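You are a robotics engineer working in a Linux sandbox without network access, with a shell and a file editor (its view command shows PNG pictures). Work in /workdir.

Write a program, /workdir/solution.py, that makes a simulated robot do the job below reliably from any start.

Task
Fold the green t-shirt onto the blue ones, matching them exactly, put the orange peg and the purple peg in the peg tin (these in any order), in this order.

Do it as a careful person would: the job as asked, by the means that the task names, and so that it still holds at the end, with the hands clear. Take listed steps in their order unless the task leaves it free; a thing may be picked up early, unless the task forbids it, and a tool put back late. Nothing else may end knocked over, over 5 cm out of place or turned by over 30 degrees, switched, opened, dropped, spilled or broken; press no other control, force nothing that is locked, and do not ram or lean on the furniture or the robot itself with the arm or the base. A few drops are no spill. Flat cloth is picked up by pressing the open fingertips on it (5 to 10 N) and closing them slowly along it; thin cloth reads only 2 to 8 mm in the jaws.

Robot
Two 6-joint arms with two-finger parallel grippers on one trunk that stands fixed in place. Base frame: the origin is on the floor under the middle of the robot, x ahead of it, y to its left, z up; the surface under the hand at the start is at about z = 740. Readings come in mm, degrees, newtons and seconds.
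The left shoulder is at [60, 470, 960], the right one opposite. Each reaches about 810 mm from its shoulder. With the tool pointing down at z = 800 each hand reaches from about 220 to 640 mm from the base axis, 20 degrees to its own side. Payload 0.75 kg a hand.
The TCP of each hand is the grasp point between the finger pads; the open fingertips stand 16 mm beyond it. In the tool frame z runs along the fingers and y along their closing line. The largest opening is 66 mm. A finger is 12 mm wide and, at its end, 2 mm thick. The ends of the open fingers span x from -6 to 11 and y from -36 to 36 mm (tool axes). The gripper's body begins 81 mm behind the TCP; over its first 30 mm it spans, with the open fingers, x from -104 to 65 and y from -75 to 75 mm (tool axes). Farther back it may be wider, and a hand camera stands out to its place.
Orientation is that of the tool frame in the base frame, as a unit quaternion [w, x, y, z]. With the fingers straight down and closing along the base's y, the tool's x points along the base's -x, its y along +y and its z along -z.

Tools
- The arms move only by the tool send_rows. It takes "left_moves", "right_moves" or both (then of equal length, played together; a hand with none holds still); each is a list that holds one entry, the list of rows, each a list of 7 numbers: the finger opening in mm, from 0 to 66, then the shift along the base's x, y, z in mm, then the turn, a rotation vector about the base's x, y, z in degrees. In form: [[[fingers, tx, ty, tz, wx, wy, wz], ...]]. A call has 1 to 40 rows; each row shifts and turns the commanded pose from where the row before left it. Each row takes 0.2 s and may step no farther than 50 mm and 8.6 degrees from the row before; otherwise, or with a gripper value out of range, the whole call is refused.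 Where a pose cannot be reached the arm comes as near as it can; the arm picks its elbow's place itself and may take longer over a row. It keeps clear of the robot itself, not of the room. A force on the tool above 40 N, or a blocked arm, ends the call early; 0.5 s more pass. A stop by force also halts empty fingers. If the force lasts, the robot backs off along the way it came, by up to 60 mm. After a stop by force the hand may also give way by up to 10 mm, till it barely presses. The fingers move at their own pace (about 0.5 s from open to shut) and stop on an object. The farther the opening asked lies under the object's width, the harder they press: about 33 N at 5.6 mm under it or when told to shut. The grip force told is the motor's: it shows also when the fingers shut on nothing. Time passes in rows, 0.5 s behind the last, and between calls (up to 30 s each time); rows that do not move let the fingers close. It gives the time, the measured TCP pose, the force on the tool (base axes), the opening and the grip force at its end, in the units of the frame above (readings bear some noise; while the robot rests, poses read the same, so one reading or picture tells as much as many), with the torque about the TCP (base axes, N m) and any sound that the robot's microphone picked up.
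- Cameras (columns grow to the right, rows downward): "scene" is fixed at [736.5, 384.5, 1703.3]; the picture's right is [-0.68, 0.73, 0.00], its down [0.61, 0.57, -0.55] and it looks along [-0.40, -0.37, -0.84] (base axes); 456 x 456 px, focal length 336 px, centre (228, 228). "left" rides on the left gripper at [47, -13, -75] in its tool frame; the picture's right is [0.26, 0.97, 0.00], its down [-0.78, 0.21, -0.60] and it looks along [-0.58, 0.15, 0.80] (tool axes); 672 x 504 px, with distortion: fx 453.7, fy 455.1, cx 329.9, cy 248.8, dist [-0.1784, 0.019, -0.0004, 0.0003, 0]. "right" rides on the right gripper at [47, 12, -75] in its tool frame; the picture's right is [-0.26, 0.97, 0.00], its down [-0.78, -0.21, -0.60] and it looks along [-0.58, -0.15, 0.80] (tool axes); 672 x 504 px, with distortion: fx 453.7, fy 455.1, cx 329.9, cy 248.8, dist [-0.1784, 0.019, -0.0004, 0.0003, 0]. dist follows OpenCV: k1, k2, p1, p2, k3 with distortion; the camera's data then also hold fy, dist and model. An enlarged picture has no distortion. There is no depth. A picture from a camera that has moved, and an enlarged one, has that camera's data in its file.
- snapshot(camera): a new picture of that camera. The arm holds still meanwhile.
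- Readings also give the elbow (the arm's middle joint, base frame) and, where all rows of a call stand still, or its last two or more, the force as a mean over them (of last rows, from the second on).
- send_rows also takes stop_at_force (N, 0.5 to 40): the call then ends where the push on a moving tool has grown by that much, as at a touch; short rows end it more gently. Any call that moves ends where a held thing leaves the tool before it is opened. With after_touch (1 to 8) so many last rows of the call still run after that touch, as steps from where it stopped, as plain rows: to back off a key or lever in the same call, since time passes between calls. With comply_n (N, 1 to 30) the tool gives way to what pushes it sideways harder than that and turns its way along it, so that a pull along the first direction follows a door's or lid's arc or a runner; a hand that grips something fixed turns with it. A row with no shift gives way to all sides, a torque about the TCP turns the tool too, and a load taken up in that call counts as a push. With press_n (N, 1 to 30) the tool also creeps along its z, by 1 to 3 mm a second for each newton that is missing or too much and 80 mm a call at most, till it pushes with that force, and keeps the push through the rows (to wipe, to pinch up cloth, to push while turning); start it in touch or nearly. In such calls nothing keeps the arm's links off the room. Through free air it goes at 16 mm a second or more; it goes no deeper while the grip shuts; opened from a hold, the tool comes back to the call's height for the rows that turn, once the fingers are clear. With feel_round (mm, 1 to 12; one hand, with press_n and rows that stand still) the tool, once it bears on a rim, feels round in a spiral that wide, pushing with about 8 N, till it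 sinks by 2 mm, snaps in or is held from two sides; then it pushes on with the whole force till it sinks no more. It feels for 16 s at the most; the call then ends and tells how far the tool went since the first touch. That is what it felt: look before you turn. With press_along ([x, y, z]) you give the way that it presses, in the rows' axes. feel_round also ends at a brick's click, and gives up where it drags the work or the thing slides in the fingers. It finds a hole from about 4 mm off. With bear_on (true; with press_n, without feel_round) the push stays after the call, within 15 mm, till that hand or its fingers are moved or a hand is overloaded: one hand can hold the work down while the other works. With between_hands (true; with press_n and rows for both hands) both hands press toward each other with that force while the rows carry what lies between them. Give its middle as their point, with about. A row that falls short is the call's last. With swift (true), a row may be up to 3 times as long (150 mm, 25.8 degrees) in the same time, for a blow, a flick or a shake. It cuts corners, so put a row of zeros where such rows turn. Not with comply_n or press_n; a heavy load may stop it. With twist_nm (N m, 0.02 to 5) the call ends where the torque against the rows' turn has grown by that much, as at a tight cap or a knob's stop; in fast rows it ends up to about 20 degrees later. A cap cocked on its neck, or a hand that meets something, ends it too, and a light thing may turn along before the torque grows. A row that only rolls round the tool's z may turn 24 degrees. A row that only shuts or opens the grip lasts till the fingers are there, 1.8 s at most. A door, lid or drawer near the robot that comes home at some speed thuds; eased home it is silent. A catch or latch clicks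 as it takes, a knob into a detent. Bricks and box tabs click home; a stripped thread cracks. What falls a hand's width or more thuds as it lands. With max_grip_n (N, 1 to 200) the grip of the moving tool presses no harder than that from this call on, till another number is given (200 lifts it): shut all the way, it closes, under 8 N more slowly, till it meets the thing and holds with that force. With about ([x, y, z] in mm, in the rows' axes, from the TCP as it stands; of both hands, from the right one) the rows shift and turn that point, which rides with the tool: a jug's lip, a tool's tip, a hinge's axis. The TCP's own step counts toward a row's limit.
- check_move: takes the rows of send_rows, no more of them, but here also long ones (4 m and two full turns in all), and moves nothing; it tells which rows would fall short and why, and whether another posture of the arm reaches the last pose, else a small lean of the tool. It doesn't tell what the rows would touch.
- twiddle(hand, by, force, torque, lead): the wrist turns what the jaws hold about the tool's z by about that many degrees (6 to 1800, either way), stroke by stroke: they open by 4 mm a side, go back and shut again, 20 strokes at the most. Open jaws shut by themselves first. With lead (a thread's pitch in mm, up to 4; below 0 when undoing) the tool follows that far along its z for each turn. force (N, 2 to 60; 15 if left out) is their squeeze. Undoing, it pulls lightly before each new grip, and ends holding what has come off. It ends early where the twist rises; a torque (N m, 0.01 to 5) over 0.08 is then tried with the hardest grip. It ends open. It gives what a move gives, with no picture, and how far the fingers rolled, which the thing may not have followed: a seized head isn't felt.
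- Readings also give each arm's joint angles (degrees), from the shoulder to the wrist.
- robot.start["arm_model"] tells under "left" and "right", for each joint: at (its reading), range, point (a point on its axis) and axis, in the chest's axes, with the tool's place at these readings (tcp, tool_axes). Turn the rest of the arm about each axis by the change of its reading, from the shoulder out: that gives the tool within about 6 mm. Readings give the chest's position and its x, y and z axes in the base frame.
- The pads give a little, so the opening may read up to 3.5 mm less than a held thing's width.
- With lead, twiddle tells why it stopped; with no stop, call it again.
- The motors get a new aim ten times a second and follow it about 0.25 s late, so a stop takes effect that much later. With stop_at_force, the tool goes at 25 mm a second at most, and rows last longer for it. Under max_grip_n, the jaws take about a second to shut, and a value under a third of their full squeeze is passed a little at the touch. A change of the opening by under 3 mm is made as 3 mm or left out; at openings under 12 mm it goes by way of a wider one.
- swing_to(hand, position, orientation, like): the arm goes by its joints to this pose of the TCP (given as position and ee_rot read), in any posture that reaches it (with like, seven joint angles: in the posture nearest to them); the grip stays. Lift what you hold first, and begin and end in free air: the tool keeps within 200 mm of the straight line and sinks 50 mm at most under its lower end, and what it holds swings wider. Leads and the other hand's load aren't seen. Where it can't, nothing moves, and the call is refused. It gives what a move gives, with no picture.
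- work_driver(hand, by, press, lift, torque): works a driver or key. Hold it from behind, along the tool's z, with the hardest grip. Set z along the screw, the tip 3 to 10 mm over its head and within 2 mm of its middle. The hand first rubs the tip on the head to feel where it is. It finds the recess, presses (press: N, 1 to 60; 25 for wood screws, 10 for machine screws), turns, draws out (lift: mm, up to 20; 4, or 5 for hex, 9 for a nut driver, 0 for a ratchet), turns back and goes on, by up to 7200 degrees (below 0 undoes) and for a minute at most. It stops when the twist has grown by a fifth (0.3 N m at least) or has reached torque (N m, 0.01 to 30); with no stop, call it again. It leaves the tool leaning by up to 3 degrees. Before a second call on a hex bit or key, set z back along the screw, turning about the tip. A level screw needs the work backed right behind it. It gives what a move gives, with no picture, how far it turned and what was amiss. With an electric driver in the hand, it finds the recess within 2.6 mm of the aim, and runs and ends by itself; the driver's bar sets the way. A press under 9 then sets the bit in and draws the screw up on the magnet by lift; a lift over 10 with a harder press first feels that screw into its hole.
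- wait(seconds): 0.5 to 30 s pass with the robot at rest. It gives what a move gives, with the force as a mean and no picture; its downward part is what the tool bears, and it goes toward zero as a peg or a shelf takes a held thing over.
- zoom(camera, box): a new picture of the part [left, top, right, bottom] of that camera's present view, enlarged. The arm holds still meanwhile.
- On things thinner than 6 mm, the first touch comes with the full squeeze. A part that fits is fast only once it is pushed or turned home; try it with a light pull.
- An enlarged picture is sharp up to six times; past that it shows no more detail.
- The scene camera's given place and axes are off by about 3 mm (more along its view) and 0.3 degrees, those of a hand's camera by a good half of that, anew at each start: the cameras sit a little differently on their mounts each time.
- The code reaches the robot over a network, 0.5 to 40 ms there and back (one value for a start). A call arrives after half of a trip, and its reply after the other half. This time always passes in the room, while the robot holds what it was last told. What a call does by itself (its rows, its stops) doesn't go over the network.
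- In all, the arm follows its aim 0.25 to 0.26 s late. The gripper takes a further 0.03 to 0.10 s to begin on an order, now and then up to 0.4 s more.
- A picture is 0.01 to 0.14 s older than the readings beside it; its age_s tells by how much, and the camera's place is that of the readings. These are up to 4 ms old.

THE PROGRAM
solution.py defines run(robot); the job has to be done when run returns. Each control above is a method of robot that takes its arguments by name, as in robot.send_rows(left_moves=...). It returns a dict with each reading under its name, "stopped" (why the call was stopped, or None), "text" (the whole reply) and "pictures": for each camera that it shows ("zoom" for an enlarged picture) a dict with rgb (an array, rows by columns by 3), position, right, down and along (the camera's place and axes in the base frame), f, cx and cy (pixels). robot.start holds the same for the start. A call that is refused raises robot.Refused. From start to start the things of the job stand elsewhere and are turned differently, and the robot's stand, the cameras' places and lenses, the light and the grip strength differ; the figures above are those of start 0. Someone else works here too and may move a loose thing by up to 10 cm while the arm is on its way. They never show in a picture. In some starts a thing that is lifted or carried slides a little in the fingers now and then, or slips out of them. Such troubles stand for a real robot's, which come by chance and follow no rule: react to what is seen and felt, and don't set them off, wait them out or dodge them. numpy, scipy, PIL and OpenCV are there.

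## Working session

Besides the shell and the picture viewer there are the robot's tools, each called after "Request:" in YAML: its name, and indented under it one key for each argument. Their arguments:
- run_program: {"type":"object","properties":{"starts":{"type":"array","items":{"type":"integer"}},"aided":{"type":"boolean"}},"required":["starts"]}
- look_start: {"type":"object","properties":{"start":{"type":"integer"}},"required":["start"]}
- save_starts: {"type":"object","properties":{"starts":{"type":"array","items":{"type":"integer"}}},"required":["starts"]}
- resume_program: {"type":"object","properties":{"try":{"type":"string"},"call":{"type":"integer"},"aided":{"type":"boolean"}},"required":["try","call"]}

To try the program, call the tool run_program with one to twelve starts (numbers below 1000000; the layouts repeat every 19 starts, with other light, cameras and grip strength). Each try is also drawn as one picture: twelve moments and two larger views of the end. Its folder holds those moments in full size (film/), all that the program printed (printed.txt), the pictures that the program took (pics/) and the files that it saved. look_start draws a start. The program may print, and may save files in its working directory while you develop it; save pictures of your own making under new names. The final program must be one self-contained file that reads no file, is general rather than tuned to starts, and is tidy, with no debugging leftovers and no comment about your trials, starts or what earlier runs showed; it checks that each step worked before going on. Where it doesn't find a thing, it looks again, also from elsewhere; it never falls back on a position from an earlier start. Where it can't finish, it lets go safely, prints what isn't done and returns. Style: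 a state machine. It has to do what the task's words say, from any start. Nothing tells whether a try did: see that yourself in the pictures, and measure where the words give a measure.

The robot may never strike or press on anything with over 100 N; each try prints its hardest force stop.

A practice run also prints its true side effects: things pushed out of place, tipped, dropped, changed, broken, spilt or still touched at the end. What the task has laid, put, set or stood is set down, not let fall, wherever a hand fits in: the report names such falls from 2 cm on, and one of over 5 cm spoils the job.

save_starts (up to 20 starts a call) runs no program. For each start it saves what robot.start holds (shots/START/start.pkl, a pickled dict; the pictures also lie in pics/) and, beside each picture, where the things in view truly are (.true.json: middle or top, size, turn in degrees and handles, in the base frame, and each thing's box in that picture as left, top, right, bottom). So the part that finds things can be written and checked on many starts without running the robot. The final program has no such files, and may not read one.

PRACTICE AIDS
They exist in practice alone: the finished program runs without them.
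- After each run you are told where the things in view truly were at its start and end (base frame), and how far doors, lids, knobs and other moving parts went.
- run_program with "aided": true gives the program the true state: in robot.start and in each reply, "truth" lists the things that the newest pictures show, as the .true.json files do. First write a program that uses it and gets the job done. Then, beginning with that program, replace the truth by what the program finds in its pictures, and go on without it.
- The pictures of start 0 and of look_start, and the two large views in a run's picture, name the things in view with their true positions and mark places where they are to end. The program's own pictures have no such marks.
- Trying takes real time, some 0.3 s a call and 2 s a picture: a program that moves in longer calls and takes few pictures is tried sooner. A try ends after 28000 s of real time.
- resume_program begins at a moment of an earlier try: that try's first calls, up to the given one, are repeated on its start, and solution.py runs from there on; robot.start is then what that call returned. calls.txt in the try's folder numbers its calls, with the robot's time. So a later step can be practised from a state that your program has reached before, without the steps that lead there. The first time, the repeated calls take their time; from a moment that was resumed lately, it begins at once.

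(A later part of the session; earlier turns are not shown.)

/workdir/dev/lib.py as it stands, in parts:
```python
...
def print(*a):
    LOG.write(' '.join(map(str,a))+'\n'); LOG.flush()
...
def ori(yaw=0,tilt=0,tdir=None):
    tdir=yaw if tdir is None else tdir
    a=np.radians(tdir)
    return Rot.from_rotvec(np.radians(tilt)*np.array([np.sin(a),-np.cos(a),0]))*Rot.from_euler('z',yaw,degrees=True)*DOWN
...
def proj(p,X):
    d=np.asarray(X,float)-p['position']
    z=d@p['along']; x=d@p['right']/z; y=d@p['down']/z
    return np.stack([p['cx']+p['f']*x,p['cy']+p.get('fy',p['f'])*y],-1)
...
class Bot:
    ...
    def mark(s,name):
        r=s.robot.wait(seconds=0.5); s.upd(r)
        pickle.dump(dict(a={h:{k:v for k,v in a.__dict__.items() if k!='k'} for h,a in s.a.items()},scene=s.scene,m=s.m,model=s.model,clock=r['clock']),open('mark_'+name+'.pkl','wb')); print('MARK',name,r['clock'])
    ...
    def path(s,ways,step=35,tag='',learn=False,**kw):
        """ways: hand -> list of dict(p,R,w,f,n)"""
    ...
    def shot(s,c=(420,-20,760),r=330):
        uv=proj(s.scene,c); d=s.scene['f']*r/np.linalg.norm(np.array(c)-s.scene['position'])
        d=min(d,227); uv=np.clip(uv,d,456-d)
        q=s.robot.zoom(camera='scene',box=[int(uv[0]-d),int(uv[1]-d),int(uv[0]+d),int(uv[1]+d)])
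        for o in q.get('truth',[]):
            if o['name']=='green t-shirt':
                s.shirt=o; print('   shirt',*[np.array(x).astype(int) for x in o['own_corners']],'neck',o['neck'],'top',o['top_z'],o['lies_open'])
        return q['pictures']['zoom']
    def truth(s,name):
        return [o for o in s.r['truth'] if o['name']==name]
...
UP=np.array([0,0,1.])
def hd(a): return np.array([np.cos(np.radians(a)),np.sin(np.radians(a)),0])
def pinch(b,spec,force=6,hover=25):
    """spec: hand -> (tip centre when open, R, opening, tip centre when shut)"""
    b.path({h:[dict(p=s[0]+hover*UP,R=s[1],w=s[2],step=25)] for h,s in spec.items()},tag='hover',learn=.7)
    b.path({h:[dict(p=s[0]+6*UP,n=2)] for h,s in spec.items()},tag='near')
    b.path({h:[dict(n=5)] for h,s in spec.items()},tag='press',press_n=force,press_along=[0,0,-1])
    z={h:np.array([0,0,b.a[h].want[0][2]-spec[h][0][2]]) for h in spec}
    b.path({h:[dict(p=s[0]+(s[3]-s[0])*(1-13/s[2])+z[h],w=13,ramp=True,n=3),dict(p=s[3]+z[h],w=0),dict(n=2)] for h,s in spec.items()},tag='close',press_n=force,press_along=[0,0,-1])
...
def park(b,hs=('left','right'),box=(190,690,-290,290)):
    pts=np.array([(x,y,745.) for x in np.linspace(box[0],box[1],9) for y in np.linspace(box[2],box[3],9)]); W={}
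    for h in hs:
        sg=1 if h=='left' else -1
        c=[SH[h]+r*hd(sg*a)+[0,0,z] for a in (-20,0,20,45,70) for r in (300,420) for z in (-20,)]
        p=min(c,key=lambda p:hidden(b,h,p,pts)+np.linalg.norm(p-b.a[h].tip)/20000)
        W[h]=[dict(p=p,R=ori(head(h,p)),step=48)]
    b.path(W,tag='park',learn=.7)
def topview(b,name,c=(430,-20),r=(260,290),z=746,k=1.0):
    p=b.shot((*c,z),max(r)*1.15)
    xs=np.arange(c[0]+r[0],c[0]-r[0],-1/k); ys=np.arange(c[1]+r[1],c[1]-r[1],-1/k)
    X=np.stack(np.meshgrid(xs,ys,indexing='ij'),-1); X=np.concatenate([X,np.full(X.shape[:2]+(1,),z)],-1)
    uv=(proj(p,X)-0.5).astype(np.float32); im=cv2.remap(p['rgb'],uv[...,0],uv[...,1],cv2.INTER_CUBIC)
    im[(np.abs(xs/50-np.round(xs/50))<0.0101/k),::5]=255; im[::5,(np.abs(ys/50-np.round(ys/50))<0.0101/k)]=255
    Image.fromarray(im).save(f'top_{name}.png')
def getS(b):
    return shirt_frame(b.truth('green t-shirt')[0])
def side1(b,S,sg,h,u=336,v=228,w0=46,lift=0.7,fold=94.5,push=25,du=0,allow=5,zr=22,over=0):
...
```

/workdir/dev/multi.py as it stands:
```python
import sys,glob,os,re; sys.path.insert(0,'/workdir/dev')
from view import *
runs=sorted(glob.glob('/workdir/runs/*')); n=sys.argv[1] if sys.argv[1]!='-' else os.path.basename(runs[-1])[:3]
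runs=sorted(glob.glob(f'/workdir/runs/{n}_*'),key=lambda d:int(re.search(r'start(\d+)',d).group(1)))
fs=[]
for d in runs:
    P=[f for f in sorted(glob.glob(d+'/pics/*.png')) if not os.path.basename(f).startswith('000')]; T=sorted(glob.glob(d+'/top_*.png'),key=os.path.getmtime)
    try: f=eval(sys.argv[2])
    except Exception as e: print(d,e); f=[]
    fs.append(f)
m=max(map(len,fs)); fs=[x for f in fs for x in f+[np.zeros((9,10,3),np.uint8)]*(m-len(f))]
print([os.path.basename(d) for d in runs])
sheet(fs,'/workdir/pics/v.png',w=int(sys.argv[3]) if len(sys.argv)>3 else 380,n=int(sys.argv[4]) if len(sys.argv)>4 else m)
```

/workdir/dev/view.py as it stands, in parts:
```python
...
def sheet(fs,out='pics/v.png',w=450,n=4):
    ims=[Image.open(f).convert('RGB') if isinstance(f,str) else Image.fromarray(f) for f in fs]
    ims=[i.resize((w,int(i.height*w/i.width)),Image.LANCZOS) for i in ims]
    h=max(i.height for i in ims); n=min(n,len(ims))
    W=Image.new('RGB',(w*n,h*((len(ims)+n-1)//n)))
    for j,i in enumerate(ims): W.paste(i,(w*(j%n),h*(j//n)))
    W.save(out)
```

```bash
cd /workdir; cat >> dev/lib.py <<'E'
def rect(b,name,c=(430,-20),r=(260,290),z=746):
    p=b.shot((*c,z),max(r)*1.15)
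    xs=np.arange(c[0]+r[0],c[0]-r[0],-1.); ys=np.arange(c[1]+r[1],c[1]-r[1],-1.)
    X=np.stack(np.meshgrid(xs,ys,indexing='ij'),-1); X=np.concatenate([X,np.full(X.shape[:2]+(1,),z)],-1)
    uv=(proj(p,X)-0.5).astype(np.float32); im=cv2.remap(p['rgb'],uv[...,0],uv[...,1],cv2.INTER_CUBIC)
    f=cv2.GaussianBlur(im.astype(np.float32),(0,0),1.2); R,G,B=f[...,0],f[...,1],f[...,2]
    m=(((G-R)/(G+R+8)>0.04)&((G-B)/(G+B+8)>0.04)).astype(np.uint8)
    m=cv2.morphologyEx(m,cv2.MORPH_OPEN,np.ones((5,5)))
    cs=cv2.findContours(m,cv2.RETR_EXTERNAL,cv2.CHAIN_APPROX_NONE)[0]; k=max(cs,key=cv2.contourArea)[:,0]
    im[(np.abs(xs/50-np.round(xs/50))<0.0101),::5]=255; im[::5,(np.abs(ys/50-np.round(ys/50))<0.0101)]=255
    Image.fromarray(im).save(f'top_{name}.png')
    return np.stack([xs[k[:,1]],ys[k[:,0]]],-1)
def band(C,skip=(25,50)):
    """outline -> frame along the band, ends, edge lines"""
    x0,x1=C[:,0].min(),C[:,0].max(); xs=np.arange(x0+skip[0],x1-skip[1],4)
    lo=np.array([C[np.abs(C[:,0]-x)<1.1,1].min() for x in xs]); hi=np.array([C[np.abs(C[:,0]-x)<1.1,1].max() for x in xs])
    k=np.polyfit(xs,(lo+hi)/2,1); a=np.degrees(np.arctan(k[0])); O=np.array([0,k[1],740.])
    U=(C-O[:2])@hd(a)[:2]; V=(C-O[:2])@hd(a+90)[:2]
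    return O,a,U,V
def frame(O,a): return lambda u,v,z=0: O+u*hd(a)+v*hd(a+90)+z*UP
def strip(b,name):
    O,a,U,V=band(rect(b,name,c=(440,0),z=748)); u0=(U[V>0].max()+U[V<0].max())/2-451; O=O+u0*hd(a); U=U-u0
    e=lambda u,s: s*(s*V[np.abs(U-u)<12]).max()
    print(name,'O',O,'yaw %.1f'%a,'hem %.0f'%U.min(),'edges',[(u,int(e(u,1)),int(e(u,-1))) for u in (40,100,200,300,400)])
    return frame(O,a),a,e
def packet(b,name,**k):
    O,a,U,V=band(rect(b,name,**k),(30,50)); u0=np.median([U[np.abs(V-v)<6].min() for v in range(-60,61,20)]); O=O+u0*hd(a); U=U-u0
    e=lambda u,s: s*(s*V[np.abs(U-u)<12]).max()
    print(name,'O',O,'yaw %.1f'%a,'len %.0f'%U.max(),'edges',[(u,int(e(u,1)),int(e(u,-1))) for u in (30,70,110,150,190) if u<U.max()])
    return frame(O,a),a,e,U.max()
def edge(E,n,lam,w,bite,yaw):
    l=np.radians(lam); end=E+bite*hd(n)
    return (end-w/2*np.cos(l)*hd(n)+w/2*np.sin(l)*UP,ori(yaw,lam,n),w,end)
def half2(b,S,a,e,ug=70,bite=28,lift=.8,lam=45,roll=170,uend=415,zend=35,lam0=8):
    H={'left':1,'right':-1}
    sp={h:edge(S(ug,e(ug,s)),a-s*90,lam0,50,bite,a) for h,s in H.items()}
    b.path({h:[dict(p=sp[h][0]+[30,s*40,110],R=sp[h][1],w=50),dict(p=sp[h][0]+60*UP)] for h,s in H.items()},learn=.7)
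    pinch(b,sp,hover=35); b.shot()
    W={h:[] for h in H}; r=(uend-2*ug)/2
    for ph in range(15,181,15):
        t=ph/180; c,sn=np.cos(np.radians(ph)),np.sin(np.radians(ph)); l=lam0+(lam-lam0)*min(1,ph/60)
        for h,s in H.items():
            p=S(ug+r*(1-c),e(ug,s)-s*bite+s*14*min(1,ph/45),4+lift*r*sn+(zend-4)*t)
            W[h].append(dict(p=p,R=ori(a+s*roll*t,l,a-s*90)))
    b.path({h:W[h][:6] for h in W},tag='up'); b.shot()
    b.path({h:W[h][6:] for h in W},tag='over'); b.shot()
    b.path({h:[dict(w=22,n=2),dict(p=b.a[h].want[0]+45*hd(a+s*90)+15*UP,step=15),dict(p=b.a[h].want[0]+75*hd(a+s*90)+90*UP)] for h,s in H.items()},tag='let go')
    b.path({h:[dict(p=b.a[h].want[0]+[-90,s*90,60],R=ori(s*60,10,-s*90))] for h,s in H.items()})
def turn(b,pile,lam0=20,bite=35,w=66,lam1=60):
    h='right'; S,a,e,L=packet(b,'half',c=(470,0),z=755); um=L/2-5; Wd=e(um,1)-e(um,-1)
    sp=edge(S(um,e(um,-1)),a+90,lam0,w,bite,a)
    b.path({h:[dict(p=sp[0]+90*UP,R=sp[1],w=w)]},learn=.7)
    pinch(b,{h:sp},hover=45); b.shot()
    r=Wd-bite; W=[]
    for ph in (20,45,70,90):
        c,sn=np.cos(np.radians(ph)),np.sin(np.radians(ph))
        W.append(dict(p=S(um,e(um,1)-r*c*.9-15,5+r*sn),R=ori(a,min(45,lam0+ph,90-ph),a+90),step=25))
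    W.append(dict(p=W[-1]['p']+85*UP,step=25))
    b.path({h:W},tag='lift'); b.shot()
    pa=pile['yaw']+90; T=frame(np.r_[pile['centre'][:2],782.],pa); ux=um-L/2
    b.path({h:[dict(p=T(ux,-Wd/2+15,r+45),R=ori(pa),step=25)]},tag='carry',learn=.7); b.shot((330,-400,850))
    W=[]
    for ph in (115,135,150,165,180):
        c,sn=np.cos(np.radians(ph)),np.sin(np.radians(ph))
        W.append(dict(p=T(ux,-Wd/2-(r+8)*c,16+r*sn),R=ori(pa,min(lam1,ph-90),pa-90),step=20))
    b.path({h:W},tag='lay'); b.shot((330,-400,800),250)
    p=b.a[h].want[0]
    b.path({h:[dict(w=25,n=2),dict(p=p+55*hd(pa+90)+12*UP,step=15),dict(p=p+90*hd(pa+90)+100*UP),dict(p=np.array([330,-150,980.]),R=ori(30))]},tag='let go')
    packet(b,'end',c=tuple(pile['centre'][:2]),r=(170,190),z=795); print('pile',pile)
E
cat > dev/e.py <<'E'
def run(robot):
    b=Bot(robot)
    pile=max(b.truth('folded blue t-shirt'),key=lambda o:o['centre'][2])
    S=getS(b); park(b)
    hv=[dict(),dict(lift=.6),dict(lift=1.),dict(ug=50),dict(ug=90),dict(lam=30),dict(roll=150),dict(bite=20)][VAR%8]
    tv=[dict(),dict(lam0=10),dict(lam0=35),dict(lam0=20,bite=45)][VAR%4]
    print(hv,tv)
    for sg,h in ((-1,'right'),(1,'left')):
        side1(b,S,sg,h,du=10); park(b,[h])
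        b.shot(); c=np.array(b.shirt['own_corners']); n=np.array(b.shirt['neck'])
        if sg<0:
            u=(n-c[1])[:2]; a=np.degrees(np.arctan2(u[1],u[0])-np.arctan2(-166.5,434))
        O=n-434*hd(a); O[2]=740
        S=frame(O,a)
    b.m['pile']=pile
    b.mark('sides')
    half2(b,*strip(b,'sides'),**hv); park(b); b.mark('half')
    turn(b,pile,**tv)
E
cat dev/lib.py dev/e.py > solution.py; python3 -c "print([7+19*i for i in range(8,16)])"
```

```text
[159, 178, 197, 216, 235, 254, 273, 292]
```

Request:
run_program:
  starts: [159,178,197,216,235,254,273,292]
  aided: true

```text
start 159: the program crashed; ended at 84 s after 50 calls; force stops 1, the hardest at 44 N; side effects: wash tee is still touched; picture: runs/014_start159/film.png
truly, at the start (base frame, mm): green t-shirt middle [435.0, -7.0, 742.0], its own corners (two of the hem, then the upper outer ends) [[203.0, -172.0, 742.0], [205.0, 161.0, 742.0], [551.0, 244.0, 743.0], [549.0, -260.0, 743.0]], the middle of its top edge [638.0, -8.0, 742.0], 100% lying open; orange peg middle [250.0, 306.0, 748.0], turned -179.0 degrees; wash tin top [619.0, -385.0, 744.0], turned -119.0 degrees; purple peg middle [396.0, 241.0, 748.0], turned -29.0 degrees; folded blue t-shirt middle [299.0, -388.0, 771.0], turned -86.0 degrees; folded blue t-shirt middle [300.0, -382.0, 750.0], turned -89.0 degrees
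truly, at the end (base frame, mm): green t-shirt middle [551.0, -210.0, 756.0], its own corners (two of the hem, then the upper outer ends) [[378.0, -258.0, 749.0], [487.0, -76.0, 760.0], [522.0, -87.0, 741.0], [564.0, -162.0, 775.0]], the middle of its top edge [570.0, -235.0, 741.0], 31% lying open; orange peg middle [250.0, 306.0, 748.0], turned -179.0 degrees; wash tin top [619.0, -385.0, 744.0], turned -119.0 degrees; purple peg middle [396.0, 241.0, 748.0], turned -29.0 degrees; peg tin middle [619.0, -385.0, 762.0], turned -119.0 degrees; folded blue t-shirt middle [299.0, -388.0, 771.0], turned -86.0 degrees; folded blue t-shirt middle [300.0, -382.0, 750.0], turned -89.0 degrees
Traceback (most recent call last):
  File "solution.py", line 285, in run
    turn(b,pile,**tv)
    ~~~~^^^^^^^^^^^^^
  File "solution.py", line 267, in turn
    packet(b,'end',c=tuple(pile['centre'][:2]),r=(170,190),z=795); print('pile',pile)
    ~~~~~~^^^^^^^^^^^^^^^^^^^^^^^^^^^^^^^^^^^^^^^^^^^^^^^^^^^^^^^
  File "solution.py", line 225, in packet
    O,a,U,V=band(rect(b,name,**k),(30,50)); u0=np.median([U[np.abs(V-v)<6].min() for v in range(-60,61,20)]); O=O+u0*hd(a); U=U-u0
            ~~~~^^^^^^^^^^^^^^^^^^^^^^^^^^
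  File "solution.py", line 215, in band
    k=np.polyfit(xs,(lo+hi)/2,1); a=np.degrees(np.arctan(k[0])); O=np.array([0,k[1],740.])
TypeError: expected non-empty vector for x

start 178: the program crashed; ended at 80 s after 50 calls; force stops 1, the hardest at 40 N; side effects: wash tin is still touched; wash tee is still touched; picture: runs/014_start178/film.png
truly, at the start (base frame, mm): green t-shirt middle [435.0, -7.0, 742.0], its own corners (two of the hem, then the upper outer ends) [[203.0, -172.0, 742.0], [205.0, 161.0, 742.0], [551.0, 244.0, 743.0], [549.0, -260.0, 743.0]], the middle of its top edge [638.0, -8.0, 742.0], 100% lying open; orange peg middle [250.0, 306.0, 748.0], turned -179.0 degrees; wash tin top [619.0, -385.0, 744.0], turned -119.0 degrees; purple peg middle [396.0, 241.0, 748.0], turned -29.0 degrees; folded blue t-shirt middle [299.0, -388.0, 771.0], turned -86.0 degrees; folded blue t-shirt middle [300.0, -382.0, 750.0], turned -89.0 degrees
truly, at the end (base frame, mm): green t-shirt middle [560.0, -258.0, 752.0], its own corners (two of the hem, then the upper outer ends) [[632.0, -254.0, 752.0], [552.0, -201.0, 762.0], [627.0, -205.0, 752.0], [544.0, -201.0, 755.0]], the middle of its top edge [602.0, -126.0, 742.0], 29% lying open; orange peg middle [250.0, 306.0, 748.0], turned -179.0 degrees; purple peg middle [396.0, 241.0, 748.0], turned -29.0 degrees; peg tin middle [633.0, -392.0, 762.0], turned -128.0 degrees; folded blue t-shirt middle [299.0, -388.0, 771.0], turned -86.0 degrees; folded blue t-shirt middle [300.0, -382.0, 750.0], turned -89.0 degrees
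Traceback (most recent call last):
  File "solution.py", line 285, in run
    turn(b,pile,**tv)
    ~~~~^^^^^^^^^^^^^
  File "solution.py", line 267, in turn
    packet(b,'end',c=tuple(pile['centre'][:2]),r=(170,190),z=795); print('pile',pile)
    ~~~~~~^^^^^^^^^^^^^^^^^^^^^^^^^^^^^^^^^^^^^^^^^^^^^^^^^^^^^^^
  File "solution.py", line 225, in packet
    O,a,U,V=band(rect(b,name,**k),(30,50)); u0=np.median([U[np.abs(V-v)<6].min() for v in range(-60,61,20)]); O=O+u0*hd(a); U=U-u0
            ~~~~^^^^^^^^^^^^^^^^^^^^^^^^^^
  File "solution.py", line 215, in band
    k=np.polyfit(xs,(lo+hi)/2,1); a=np.degrees(np.arctan(k[0])); O=np.array([0,k[1],740.])
TypeError: expected non-empty vector for x

start 197: the program ran to its end; ended at 86 s after 50 calls; force stops 1, the hardest at 40 N; side effects: none; picture: runs/014_start197/film.png
truly, at the start (base frame, mm): green t-shirt middle [435.0, -7.0, 742.0], its own corners (two of the hem, then the upper outer ends) [[203.0, -172.0, 742.0], [205.0, 161.0, 742.0], [551.0, 244.0, 743.0], [549.0, -260.0, 743.0]], the middle of its top edge [638.0, -8.0, 742.0], 100% lying open; orange peg middle [250.0, 306.0, 748.0], turned -179.0 degrees; wash tin top [619.0, -385.0, 744.0], turned -119.0 degrees; purple peg middle [396.0, 241.0, 748.0], turned -29.0 degrees; folded blue t-shirt middle [299.0, -388.0, 771.0], turned -86.0 degrees; folded blue t-shirt middle [300.0, -382.0, 750.0], turned -89.0 degrees
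truly, at the end (base frame, mm): green t-shirt middle [304.0, -376.0, 800.0], its own corners (two of the hem, then the upper outer ends) [[354.0, -292.0, 782.0], [383.0, -406.0, 800.0], [334.0, -420.0, 796.0], [326.0, -437.0, 805.0]], the middle of its top edge [412.0, -367.0, 783.0], 25% lying open; orange peg middle [250.0, 306.0, 748.0], turned -179.0 degrees; wash tin top [619.0, -385.0, 744.0], turned -119.0 degrees; purple peg middle [396.0, 241.0, 748.0], turned -29.0 degrees; folded blue t-shirt middle [299.0, -388.0, 771.0], turned -86.0 degrees; folded blue t-shirt middle [300.0, -382.0, 750.0], turned -89.0 degrees; peg tin middle [619.0, -385.0, 762.0], turned -119.0 degrees

start 216: the program crashed; ended at 84 s after 50 calls; force stops 1, the hardest at 42 N; side effects: wash tee is still touched; picture: runs/014_start216/film.png
truly, at the start (base frame, mm): green t-shirt middle [435.0, -7.0, 742.0], its own corners (two of the hem, then the upper outer ends) [[203.0, -172.0, 742.0], [205.0, 161.0, 742.0], [551.0, 244.0, 743.0], [549.0, -260.0, 743.0]], the middle of its top edge [638.0, -8.0, 742.0], 100% lying open; orange peg middle [250.0, 306.0, 748.0], turned -179.0 degrees; wash tin top [619.0, -385.0, 744.0], turned -119.0 degrees; purple peg middle [396.0, 241.0, 748.0], turned -29.0 degrees; folded blue t-shirt middle [299.0, -388.0, 771.0], turned -86.0 degrees; folded blue t-shirt middle [300.0, -382.0, 750.0], turned -89.0 degrees
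truly, at the end (base frame, mm): green t-shirt middle [568.0, -341.0, 759.0], its own corners (two of the hem, then the upper outer ends) [[637.0, -298.0, 754.0], [574.0, -226.0, 742.0], [574.0, -318.0, 746.0], [556.0, -308.0, 752.0]], the middle of its top edge [667.0, -321.0, 767.0], 21% lying open; orange peg middle [250.0, 306.0, 748.0], turned -179.0 degrees; wash tin top [651.0, -404.0, 744.0], turned -134.0 degrees; purple peg middle [396.0, 241.0, 748.0], turned -29.0 degrees; peg tin middle [651.0, -404.0, 762.0], turned -134.0 degrees; folded blue t-shirt middle [299.0, -388.0, 771.0], turned -86.0 degrees; folded blue t-shirt middle [300.0, -382.0, 750.0], turned -89.0 degrees; potted basil middle [797.0, -710.0, 822.0], turned -90.0 degrees
Traceback (most recent call last):
  File "solution.py", line 285, in run
    turn(b,pile,**tv)
    ~~~~^^^^^^^^^^^^^
  File "solution.py", line 267, in turn
    packet(b,'end',c=tuple(pile['centre'][:2]),r=(170,190),z=795); print('pile',pile)
    ~~~~~~^^^^^^^^^^^^^^^^^^^^^^^^^^^^^^^^^^^^^^^^^^^^^^^^^^^^^^^
  File "solution.py", line 225, in packet
    O,a,U,V=band(rect(b,name,**k),(30,50)); u0=np.median([U[np.abs(V-v)<6].min() for v in range(-60,61,20)]); O=O+u0*hd(a); U=U-u0
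                 ~~~~^^^^^^^^^^^^
  File "solution.py", line 207, in rect
    cs=cv2.findContours(m,cv2.RETR_EXTERNAL,cv2.CHAIN_APPROX_NONE)[0]; k=max(cs,key=cv2.contourArea)[:,0]
                                                                         ~~~^^^^^^^^^^^^^^^^^^^^^^^^
ValueError: max() iterable argument is empty

start 235: the program crashed; ended at 88 s after 50 calls; force stops 0; side effects: wash tin is still touched; picture: runs/014_start235/film.png
truly, at the start (base frame, mm): green t-shirt middle [435.0, -7.0, 742.0], its own corners (two of the hem, then the upper outer ends) [[203.0, -172.0, 742.0], [205.0, 161.0, 742.0], [551.0, 244.0, 743.0], [549.0, -260.0, 743.0]], the middle of its top edge [638.0, -8.0, 742.0], 100% lying open; orange peg middle [250.0, 306.0, 748.0], turned -179.0 degrees; purple peg middle [396.0, 241.0, 748.0], turned -29.0 degrees; folded blue t-shirt middle [299.0, -388.0, 771.0], turned -86.0 degrees; folded blue t-shirt middle [300.0, -382.0, 750.0], turned -89.0 degrees
truly, at the end (base frame, mm): green t-shirt middle [518.0, -6.0, 753.0], its own corners (two of the hem, then the upper outer ends) [[560.0, -8.0, 756.0], [579.0, 24.0, 764.0], [569.0, -42.0, 756.0], [561.0, 25.0, 757.0]], the middle of its top edge [643.0, -22.0, 742.0], 29% lying open; orange peg middle [250.0, 306.0, 748.0], turned -179.0 degrees; purple peg middle [396.0, 241.0, 748.0], turned -29.0 degrees; peg tin middle [626.0, -384.0, 762.0], turned -121.0 degrees; folded blue t-shirt middle [299.0, -388.0, 771.0], turned -86.0 degrees; folded blue t-shirt middle [300.0, -382.0, 750.0], turned -89.0 degrees
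Traceback (most recent call last):
  File "solution.py", line 285, in run
    turn(b,pile,**tv)
    ~~~~^^^^^^^^^^^^^
  File "solution.py", line 267, in turn
    packet(b,'end',c=tuple(pile['centre'][:2]),r=(170,190),z=795); print('pile',pile)
    ~~~~~~^^^^^^^^^^^^^^^^^^^^^^^^^^^^^^^^^^^^^^^^^^^^^^^^^^^^^^^
  File "solution.py", line 225, in packet
    O,a,U,V=band(rect(b,name,**k),(30,50)); u0=np.median([U[np.abs(V-v)<6].min() for v in range(-60,61,20)]); O=O+u0*hd(a); U=U-u0
                 ~~~~^^^^^^^^^^^^
  File "solution.py", line 207, in rect
    cs=cv2.findContours(m,cv2.RETR_EXTERNAL,cv2.CHAIN_APPROX_NONE)[0]; k=max(cs,key=cv2.contourArea)[:,0]
                                                                         ~~~^^^^^^^^^^^^^^^^^^^^^^^^
ValueError: max() iterable argument is empty

start 254: the program crashed; ended at 92 s after 50 calls; force stops 0; side effects: wash tee is still touched; picture: runs/014_start254/film.png
truly, at the start (base frame, mm): green t-shirt middle [435.0, -7.0, 742.0], its own corners (two of the hem, then the upper outer ends) [[203.0, -172.0, 742.0], [204.0, 161.0, 742.0], [551.0, 245.0, 743.0], [549.0, -260.0, 743.0]], the middle of its top edge [638.0, -8.0, 742.0], 100% lying open; orange peg middle [250.0, 306.0, 748.0], turned -179.0 degrees; wash tin top [619.0, -385.0, 744.0], turned -119.0 degrees; purple peg middle [396.0, 241.0, 748.0], turned -29.0 degrees; folded blue t-shirt middle [300.0, -388.0, 771.0], turned -86.0 degrees; folded blue t-shirt middle [300.0, -382.0, 750.0], turned -89.0 degrees
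truly, at the end (base frame, mm): green t-shirt middle [549.0, -399.0, 771.0], its own corners (two of the hem, then the upper outer ends) [[583.0, -371.0, 754.0], [559.0, -330.0, 751.0], [580.0, -335.0, 761.0], [512.0, -384.0, 756.0]], the middle of its top edge [530.0, -286.0, 742.0], 24% lying open; orange peg middle [250.0, 306.0, 748.0], turned -179.0 degrees; wash tin top [619.0, -385.0, 744.0], turned -119.0 degrees; purple peg middle [396.0, 241.0, 748.0], turned -29.0 degrees; peg tin middle [619.0, -385.0, 762.0], turned -119.0 degrees; folded blue t-shirt middle [300.0, -388.0, 771.0], turned -86.0 degrees; folded blue t-shirt middle [300.0, -382.0, 750.0], turned -89.0 degrees
Traceback (most recent call last):
  File "solution.py", line 285, in run
    turn(b,pile,**tv)
    ~~~~^^^^^^^^^^^^^
  File "solution.py", line 267, in turn
    packet(b,'end',c=tuple(pile['centre'][:2]),r=(170,190),z=795); print('pile',pile)
    ~~~~~~^^^^^^^^^^^^^^^^^^^^^^^^^^^^^^^^^^^^^^^^^^^^^^^^^^^^^^^
  File "solution.py", line 225, in packet
    O,a,U,V=band(rect(b,name,**k),(30,50)); u0=np.median([U[np.abs(V-v)<6].min() for v in range(-60,61,20)]); O=O+u0*hd(a); U=U-u0
            ~~~~^^^^^^^^^^^^^^^^^^^^^^^^^^
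  File "solution.py", line 215, in band
    k=np.polyfit(xs,(lo+hi)/2,1); a=np.degrees(np.arctan(k[0])); O=np.array([0,k[1],740.])
TypeError: expected non-empty vector for x

start 273: the program crashed; ended at 87 s after 50 calls; force stops 0; side effects: none; picture: runs/014_start273/film.png
truly, at the start (base frame, mm): green t-shirt middle [435.0, -7.0, 742.0], its own corners (two of the hem, then the upper outer ends) [[203.0, -172.0, 742.0], [205.0, 161.0, 742.0], [551.0, 244.0, 743.0], [549.0, -260.0, 743.0]], the middle of its top edge [638.0, -8.0, 742.0], 100% lying open; orange peg middle [250.0, 306.0, 748.0], turned -179.0 degrees; wash tin top [619.0, -385.0, 744.0], turned -119.0 degrees; purple peg middle [396.0, 241.0, 748.0], turned -29.0 degrees; folded blue t-shirt middle [299.0, -388.0, 771.0], turned -86.0 degrees; folded blue t-shirt middle [300.0, -382.0, 750.0], turned -89.0 degrees
truly, at the end (base frame, mm): green t-shirt middle [514.0, -609.0, 773.0], its own corners (two of the hem, then the upper outer ends) [[593.0, -546.0, 742.0], [557.0, -544.0, 741.0], [504.0, -530.0, 742.0], [516.0, -607.0, 767.0]], the middle of its top edge [524.0, -685.0, 742.0], 17% lying open; orange peg middle [250.0, 306.0, 748.0], turned -179.0 degrees; wash tin top [619.0, -385.0, 744.0], turned -119.0 degrees; purple peg middle [396.0, 241.0, 748.0], turned -29.0 degrees; peg tin middle [619.0, -385.0, 762.0], turned -119.0 degrees; folded blue t-shirt middle [299.0, -388.0, 771.0], turned -86.0 degrees; folded blue t-shirt middle [300.0, -382.0, 750.0], turned -89.0 degrees
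Traceback (most recent call last):
  File "solution.py", line 285, in run
    turn(b,pile,**tv)
    ~~~~^^^^^^^^^^^^^
  File "solution.py", line 267, in turn
    packet(b,'end',c=tuple(pile['centre'][:2]),r=(170,190),z=795); print('pile',pile)
    ~~~~~~^^^^^^^^^^^^^^^^^^^^^^^^^^^^^^^^^^^^^^^^^^^^^^^^^^^^^^^
  File "solution.py", line 225, in packet
    O,a,U,V=band(rect(b,name,**k),(30,50)); u0=np.median([U[np.abs(V-v)<6].min() for v in range(-60,61,20)]); O=O+u0*hd(a); U=U-u0
                 ~~~~^^^^^^^^^^^^
  File "solution.py", line 207, in rect
    cs=cv2.findContours(m,cv2.RETR_EXTERNAL,cv2.CHAIN_APPROX_NONE)[0]; k=max(cs,key=cv2.contourArea)[:,0]
                                                                         ~~~^^^^^^^^^^^^^^^^^^^^^^^^
ValueError: max() iterable argument is empty

start 292: the program crashed; ended at 93 s after 50 calls; force stops 0; side effects: none; picture: runs/014_start292/film.png
truly, at the start (base frame, mm): green t-shirt middle [435.0, -7.0, 742.0], its own corners (two of the hem, then the upper outer ends) [[203.0, -172.0, 742.0], [204.0, 161.0, 742.0], [551.0, 245.0, 743.0], [549.0, -260.0, 743.0]], the middle of its top edge [638.0, -8.0, 742.0], 100% lying open; orange peg middle [250.0, 306.0, 748.0], turned -179.0 degrees; wash tin top [619.0, -385.0, 744.0], turned -119.0 degrees; purple peg middle [396.0, 241.0, 748.0], turned -29.0 degrees; folded blue t-shirt middle [300.0, -388.0, 771.0], turned -86.0 degrees; folded blue t-shirt middle [300.0, -382.0, 750.0], turned -89.0 degrees
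truly, at the end (base frame, mm): green t-shirt middle [524.0, -619.0, 776.0], its own corners (two of the hem, then the upper outer ends) [[535.0, -690.0, 741.0], [419.0, -614.0, 742.0], [553.0, -616.0, 741.0], [533.0, -632.0, 768.0]], the middle of its top edge [542.0, -578.0, 751.0], 17% lying open; orange peg middle [250.0, 306.0, 748.0], turned -179.0 degrees; purple peg middle [396.0, 241.0, 748.0], turned -29.0 degrees; peg tin middle [619.0, -385.0, 762.0], turned -119.0 degrees; folded blue t-shirt middle [300.0, -388.0, 771.0], turned -86.0 degrees; folded blue t-shirt middle [300.0, -382.0, 750.0], turned -89.0 degrees
Traceback (most recent call last):
  File "solution.py", line 285, in run
    turn(b,pile,**tv)
    ~~~~^^^^^^^^^^^^^
  File "solution.py", line 267, in turn
    packet(b,'end',c=tuple(pile['centre'][:2]),r=(170,190),z=795); print('pile',pile)
    ~~~~~~^^^^^^^^^^^^^^^^^^^^^^^^^^^^^^^^^^^^^^^^^^^^^^^^^^^^^^^
  File "solution.py", line 225, in packet
    O,a,U,V=band(rect(b,name,**k),(30,50)); u0=np.median([U[np.abs(V-v)<6].min() for v in range(-60,61,20)]); O=O+u0*hd(a); U=U-u0
            ~~~~^^^^^^^^^^^^^^^^^^^^^^^^^^
  File "solution.py", line 215, in band
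    k=np.polyfit(xs,(lo+hi)/2,1); a=np.degrees(np.arctan(k[0])); O=np.array([0,k[1],740.])
TypeError: expected non-empty vector for x
```

```bash
cd /workdir; python3 dev/multi.py - 'T[:2]' 250 6; for s in 197 159; do tail -n +20 runs/014_start$s/log.txt | cut -c1-150; done
```

```text
['014_start159', '014_start178', '014_start197', '014_start216', '014_start235', '014_start254', '014_start273', '014_start292']
34.5 park[6s] l tip=[484.5 470.  939.8] e=[ 4.5  0.  -0.2] er=0.7 F=[-0.7  1.6 -2.4] w=34.8 
   shirt [231 -74 751] [227  59 746] [558 -37 765] [559  33 757] neck [643.0, -11.0, 742.0] top 777.0 0.5
MARK sides 35.5
   shirt [231 -74 751] [227  59 746] [558 -37 765] [559  33 757] neck [643.0, -11.0, 742.0] top 777.0 0.5
sides O [200.9  -1.2 740. ] yaw 1.3 hem 5 edges [(40, 80, -79), (100, 81, -82), (200, 86, -86), (300, 88, -86), (400, 91, -94)]
39.2 [4s] l tip=[270.8  75.3 800.1] e=[ 1.6 -3.3 -3.4] er=1.2 F=[-2.3  3.4  0.6] w=49.9 
39.2 [4s] r tip=[275.6 -71.9 802.1] e=[ 2.9  5.1 -1.4] er=1.1 F=[-2.4 -4.5  0.5] w=50.2 
39.9 hover[2s] l tip=[264.8  80.1 774. ] e=[-4.3  1.5 -4.4] er=0.7 F=[-0.1 -0.2  2.6] w=49.9 
39.9 hover[2s] r tip=[270.7 -80.2 775.4] e=[-1.9 -3.1 -3. ] er=0.7 F=[0.  1.2 1.4] w=50.2 
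40.9 near[6s] l tip=[267.1  81.2 747.6] e=[-2.   2.6 -1.8] er=0.5 F=[-0.1 -1.1  1.8] w=49.9 
40.9 near[6s] r tip=[269.3 -78.6 747. ] e=[-3.3 -1.6 -2.4] er=0.6 F=[0.1 0.2 1.8] w=50.2 
42.4 press[18s] l tip=[267.4  81.  742.7] e=[-1.8  2.4 -6.7] er=0.3 F=[-2.8  4.  16.8] w=50.5 
42.4 press[18s] r tip=[269.6 -78.4 744.4] e=[-3.1 -1.4 -5.1] er=0.4 F=[-1.  -2.1 14.7] w=50.5 
44.0 close[26s] l tip=[278.4  65.9 742.1] e=[ 8.7 12.1  2.9] er=2.8 F=[-2.4  4.1  8.2] w=2.6 stopped in row 6 (left hand): the force on the tool passe
44.0 close[26s] r tip=[280.1 -61.  745.5] e=[ 8.  -8.8  4.7] er=2.4 F=[-0.2 -2.3  8. ] w=7.2 stopped in row 6 (left hand): the force on the tool passe
   shirt [247 -62 756] [240  50 746] [558 -36 765] [559  33 757] neck [643.0, -11.0, 742.0] top 777.0 0.48
47.7 up[56s] l tip=[407.5  68.1 893.4] e=[ 0.7 -2.9 -3.6] er=1.4 F=[-4.   2.2  0.7] w=2.6 
47.7 up[56s] r tip=[409.  -60.1 891.7] e=[-0.8  3.1 -5.3] er=1.5 F=[-3.2 -2.8  0.7] w=4.1 
   shirt [400 -38 913] [411  23 891] [555 -35 765] [558  34 757] neck [643.0, -11.0, 742.0] top 924.0 0.33
50.7 over[44s] l tip=[543.   72.5 767.4] e=[-1.3 -1.6 -7.6] er=2.5 F=[-6.8  3.   1.2] w=2.3 
50.7 over[44s] r tip=[545.2 -58.4 767.5] e=[-2.2  1.6 -7.5] er=2.7 F=[-6.4 -3.4  3.1] w=4.1 
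   shirt [576 -54 769] [578  51 755] [555 -37 763] [558  34 756] neck [643.0, -11.0, 742.0] top 806.0 0.3
53.2 let go[40s] l tip=[536.9 146.6 852. ] e=[ -5.7  -2.5 -13. ] er=3.4 F=[ 5.5 -1.6 -1.5] w=22.3 
53.2 let go[40s] r tip=[ 543.8 -133.1  853.2] e=[ -5.3   1.9 -11.8] er=3.3 F=[ 8.   2.7 -1.2] w=22.0 
57.0 [6s] l tip=[451.1 236.4 920.3] e=[-1.5 -2.7 -4.7] er=0.8 F=[ 5.8 -2.8  0.3] w=22.3 
57.0 [6s] r tip=[ 456.4 -222.1  920.6] e=[-2.6  2.9 -4.4] er=0.9 F=[ 5.6  2.2 -0.5] w=22.0 
59.8 park[4s] l tip=[480.1 465.1 940.5] e=[ 0.1 -4.9  0.5] er=1.4 F=[-1.  -0.1 -3.1] w=22.3 
59.8 park[4s] r tip=[ 452.1 -322.3  938.8] e=[-2.6  4.1 -1.2] er=1.6 F=[5.2 2.3 1.3] w=22.0 
MARK half 60.8
   shirt [581 -65 764] [577  52 754] [556 -37 763] [557  35 756] neck [640.0, -14.0, 742.0] top 784.0 0.31
half O [405.7  12.1 740. ] yaw -1.4 len 245 edges [(30, 100, -100), (70, 105, -104), (110, 102, -102), (150, 95, -97), (190, 95, -94)]
63.2 [3s] r tip=[522.5 -82.6 843.4] e=[ 1.4  0.8 -5.5] er=0.8 F=[-6. -4.  1.] w=65.5 
64.1 hover[1s] r tip=[514.2 -84.1 796.1] e=[-6.9 -0.8 -7.8] er=0.9 F=[-0.5  0.9  1.4] w=65.5 
65.0 near[4s] r tip=[516.1 -84.2 763.3] e=[-5.  -0.9 -1.6] er=0.7 F=[-5.7 -4.3  4.1] w=65.5 
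66.5 press[16s] r tip=[517.1 -83.8 763.4] e=[-4.  -0.5 -1.5] er=0.6 F=[-9.3 -5.6  9.7] w=65.5 
68.2 close[19s] r tip=[532.6 -53.2 752.9] e=[10.9  3.1  8.4] er=2.3 F=[-0.8 -1.9  7.4] w=7.0 
   shirt [593 -47 765] [577  66 754] [566 -22 769] [559  47 757] neck [646.0, 4.0, 742.0] top 782.0 0.29
72.2 lift[50s] r tip=[438.  -16.3 926.6] e=[ -87.4 -112.1  -70.5] er=4.5 F=[ 0.7 -0.2 -3.3] w=6.1 
   shirt [501 -23 924] [520  10 760] [480  16 839] [475   8 785] neck [489.0, -62.0, 816.0] top 953.0 0.15
77.8 carry[61s] r tip=[ 297.5 -472.5  991.6] e=[-2.5  1.7 -2.5] er=1.0 F=[ 3.3 -0.3 -0.4] w=6.1 
   shirt [ 361 -478  985] [ 386 -411  807] [ 336 -418  811] [ 327 -446  846] neck [341.0, -522.0, 877.0] top 1018.0 0.18
81.5 lay[52s] r tip=[ 297.1 -305.3  791.1] e=[ 8.3  9.2 -6.9] er=1.4 F=[-1.7 -3.3  4.4] w=4.9 
   shirt [ 353 -292  783] [ 383 -405  800] [ 334 -419  796] [ 326 -436  806] neck [411.0, -367.0, 783.0] top 840.0 0.25
85.9 let go[22s] r tip=[ 335.8 -149.2  971.9] e=[ 5.8  0.8 -8.1] er=0.5 F=[ 0.2  0.3 -2.4] w=24.9 
   shirt [ 354 -292  782] [ 383 -406  800] [ 334 -420  796] [ 326 -437  805] neck [412.0, -367.0, 783.0] top 836.0 0.25
end O [ 239.6 -327.2  740. ] yaw -17.4 len 207 edges [(30, 83, 37), (70, 105, -112), (110, 102, -105), (150, 96, -92), (190, 21, -82)]
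pile {'name': 'folded blue t-shirt', 'centre': [299.0, -388.0, 771.0], 'size': [189.0, 229.0, 21.0], 'yaw': -86.0, 'tilt': 0, 'foot_top_z': [761.0, 78
36.5 park[5s] l tip=[456.9 326.7 935.3] e=[ 2.2  0.4 -4.7] er=1.0 F=[ 4.2 -1.8 -1. ] w=35.0 
   shirt [228 -74 752] [226  57 746] [567 -53 765] [559  25 756] neck [641.0, -13.0, 742.0] top 768.0 0.48
MARK sides 37.5
   shirt [228 -74 752] [226  57 746] [567 -53 765] [559  25 756] neck [641.0, -13.0, 742.0] top 768.0 0.48
sides O [201.4 -18.8 740. ] yaw 0.9 hem 6 edges [(40, 80, -76), (100, 78, -79), (200, 80, -82), (300, 85, -83), (400, 87, -89)]
41.5 [4s] l tip=[273.2  52.1 804.1] e=[ 3.  -5.8  0.6] er=1.5 F=[-2.9  3.1  0.9] w=49.8 
41.5 [4s] r tip=[274.5 -88.7 796.9] e=[ 1.9  3.3 -6.5] er=0.7 F=[-2.3 -4.1  1.5] w=49.8 
42.2 hover[1s] l tip=[265.7  60.5 774.8] e=[-4.5  2.5 -3.6] er=0.8 F=[-1.  -0.9  1.6] w=49.8 
42.2 hover[1s] r tip=[269.9 -94.6 775. ] e=[-2.7 -2.6 -3.4] er=0.7 F=[0.1 0.7 2.1] w=49.8 
43.1 near[6s] l tip=[267.4  60.1 746.5] e=[-2.8  2.2 -2.9] er=0.6 F=[0.3 0.2 2.6] w=49.8 
43.1 near[6s] r tip=[268.9 -94.4 747.5] e=[-3.7 -2.5 -1.9] er=0.6 F=[-0.7  1.5  2.5] w=49.8 
44.6 press[17s] l tip=[267.7  59.9 742.7] e=[-2.4  2.  -6.7] er=0.5 F=[-4.6  6.1 16.1] w=50.4 
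44.6 press[17s] r tip=[268.6 -94.9 743.9] e=[-4.  -3.  -5.5] er=0.6 F=[-1.7 -3.3 14.6] w=50.4 
46.2 close[24s] l tip=[281.7  45.7 742.2] e=[11.1 12.5  3. ] er=2.5 F=[0.7 2.5 8.2] w=7.8 stopped in row 6 (left hand): the force on the tool passed i
46.2 close[24s] r tip=[280.9 -83.8 744.3] e=[  8.7 -16.6   3.8] er=2.7 F=[-1.2 -4.1  8.2] w=0.0 stopped in row 6 (left hand): the force on the tool pa
   shirt [240 -72 746] [250  55 745] [567 -53 765] [559  25 756] neck [641.0, -13.0, 742.0] top 770.0 0.47
49.9 up[59s] l tip=[405.5  45.9 864.1] e=[-2.3 -3.5 -5.4] er=1.3 F=[-4.1  2.9  1.6] w=4.8 
49.9 up[59s] r tip=[409.2 -76.1 864.7] e=[-0.6  2.9 -4.8] er=1.3 F=[-3.6 -2.9 -0.1] w=0.0 
   shirt [295  79 764] [395  27 889] [566 -53 765] [559  25 756] neck [641.0, -13.0, 742.0] top 908.0 0.35
52.9 over[61s] l tip=[542.4  50.1 766.8] e=[-2.9 -1.5 -8.2] er=2.6 F=[-5.8  2.9  2.5] w=4.8 
52.9 over[61s] r tip=[544.6 -75.3 766.5] e=[-2.8  1.5 -8.5] er=2.7 F=[-7.8 -3.2  1.9] w=0.0 
   shirt [384 113 744] [574  46 779] [566 -52 765] [559  27 756] neck [641.0, -13.0, 742.0] top 801.0 0.31
55.4 let go[23s] l tip=[536.8 124.5 852.8] e=[ -7.3  -2.1 -12.2] er=3.4 F=[ 6.1 -3.8 -1.9] w=21.8 
55.4 let go[23s] r tip=[ 542.2 -149.6  852. ] e=[ -6.3   2.2 -13. ] er=3.1 F=[ 6.3  3.  -2.1] w=22.1 
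59.1 [5s] l tip=[451.4 213.2 919.5] e=[-2.7 -3.4 -5.5] er=0.9 F=[ 5.6 -3.1 -0.2] w=21.8 
59.1 [5s] r tip=[ 456.3 -238.9  919.6] e=[-2.3  2.9 -5.4] er=0.7 F=[5.9 2.5 0.5] w=22.1 
61.9 park[2s] l tip=[452.7 322.6 937.5] e=[-2.  -3.7 -2.5] er=2.1 F=[ 5.3 -3.1 -0.2] w=21.8 
61.9 park[2s] r tip=[ 337.5 -565.   943.4] e=[-4.5  7.6  3.4] er=1.1 F=[ 4.6 -1.4  0.8] w=22.1 
MARK half 62.9
   shirt [383 118 745] [571  46 770] [565 -50 764] [558  29 757] neck [639.0, -15.0, 742.0] top 794.0 0.32
half O [365.8  32.1 740. ] yaw -14.3 len 304 edges [(30, 75, -37), (70, 90, -77), (110, 92, -95), (150, 89, -95), (190, 91, -93)]
66.6 [6s] r tip=[486.2 -93.4 828.6] e=[  0.6  -0.8 -12.7] er=0.6 F=[-5.6 -2.8  0.9] w=66.1 
67.7 hover[1s] r tip=[482.6 -94.3 787.9] e=[-3.  -1.7 -8.3] er=0.3 F=[2.1 0.6 1.7] w=66.1 
68.6 near[3s] r tip=[481.2 -94.6 752.7] e=[-4.5 -2.  -4.6] er=1.0 F=[-3.6 -2.8  3.5] w=66.1 
70.1 press[14s] r tip=[481.4 -94.5 752.6] e=[-4.3 -1.9 -4.7] er=0.9 F=[-6.  -6.2 10.7] w=66.1 
71.8 close[19s] r tip=[499.7 -60.5 745.2] e=[6.4 2.  3.8] er=1.1 F=[-5.2 -5.9  7.4] w=3.6 
   shirt [382 118 745] [571  46 770] [567 -48 766] [558  30 757] neck [639.0, -15.0, 742.0] top 793.0 0.3
75.8 lift[41s] r tip=[449.4 -23.5 924.3] e=[-77.1 -91.6 -55.5] er=4.4 F=[ 0.6  0.5 -2.2] w=2.0 
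   shirt [351  86 745] [533  58 759] [535  -3 756] [500  -4 777] neck [484.0, -68.0, 772.0] top 929.0 0.2
79.4 carry[30s] r tip=[ 530.8 -248.1  915.2] e=[231.4 217.4 -61.6] er=26.2 F=[ 0.3 -0.2  0.5] w=1.7 
   shirt [ 361 -235  745] [470 -73 758] [510 -77 741] [ 518 -164  783] neck [535.0, -253.0, 759.0] top 926.0 0.26
80.2 lay[6s] r tip=[ 530.9 -249.2  916.5] e=[241.5  73.9 118.5] er=45.1 F=[-5.  -2.3 -0.3] w=1.7 
   shirt [ 361 -235  745] [470 -73 758] [510 -77 741] [ 517 -164  785] neck [534.0, -254.0, 760.0] top 927.0 0.26
83.9 let go[27s] r tip=[ 573.4 -222.9  759.4] e=[ 243.4  -72.9 -220.6] er=38.3 F=[-14.5  -5.   27.1] w=22.4 
   shirt [ 378 -258  749] [487 -76 760] [522 -87 741] [ 564 -162  775] neck [570.0, -235.0, 741.0] top 793.0 0.31
```

View /workdir/pics/v.png

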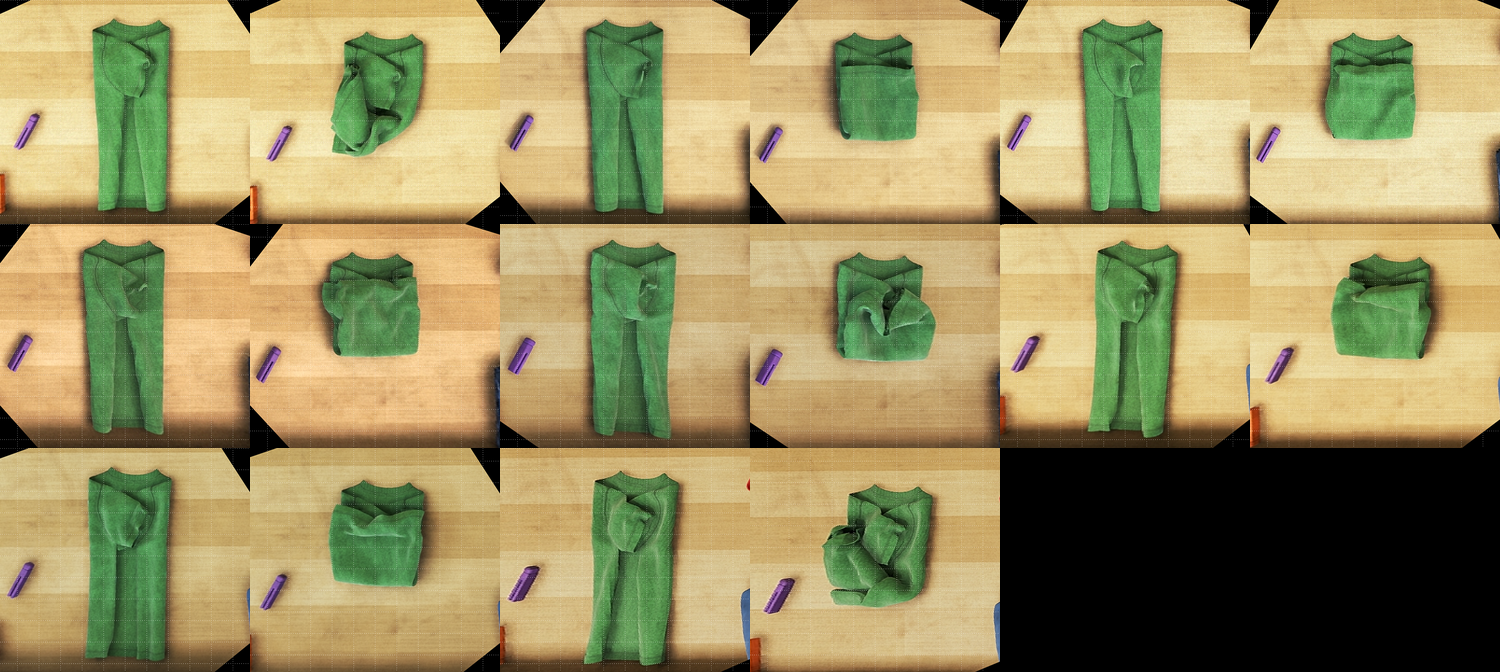

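```bash
cd /workdir
python3 - <<'E'
import sys; sys.path.insert(0,'/workdir/dev')
from view import *
import glob
f=sorted(glob.glob('/workdir/runs/014_start197/pics/*zoom*.png'))
sheet(f[3:6]+f[7:]+['/workdir/runs/014_start197/top_end.png'],w=400,n=3)
E
```

```text
(no output)
```

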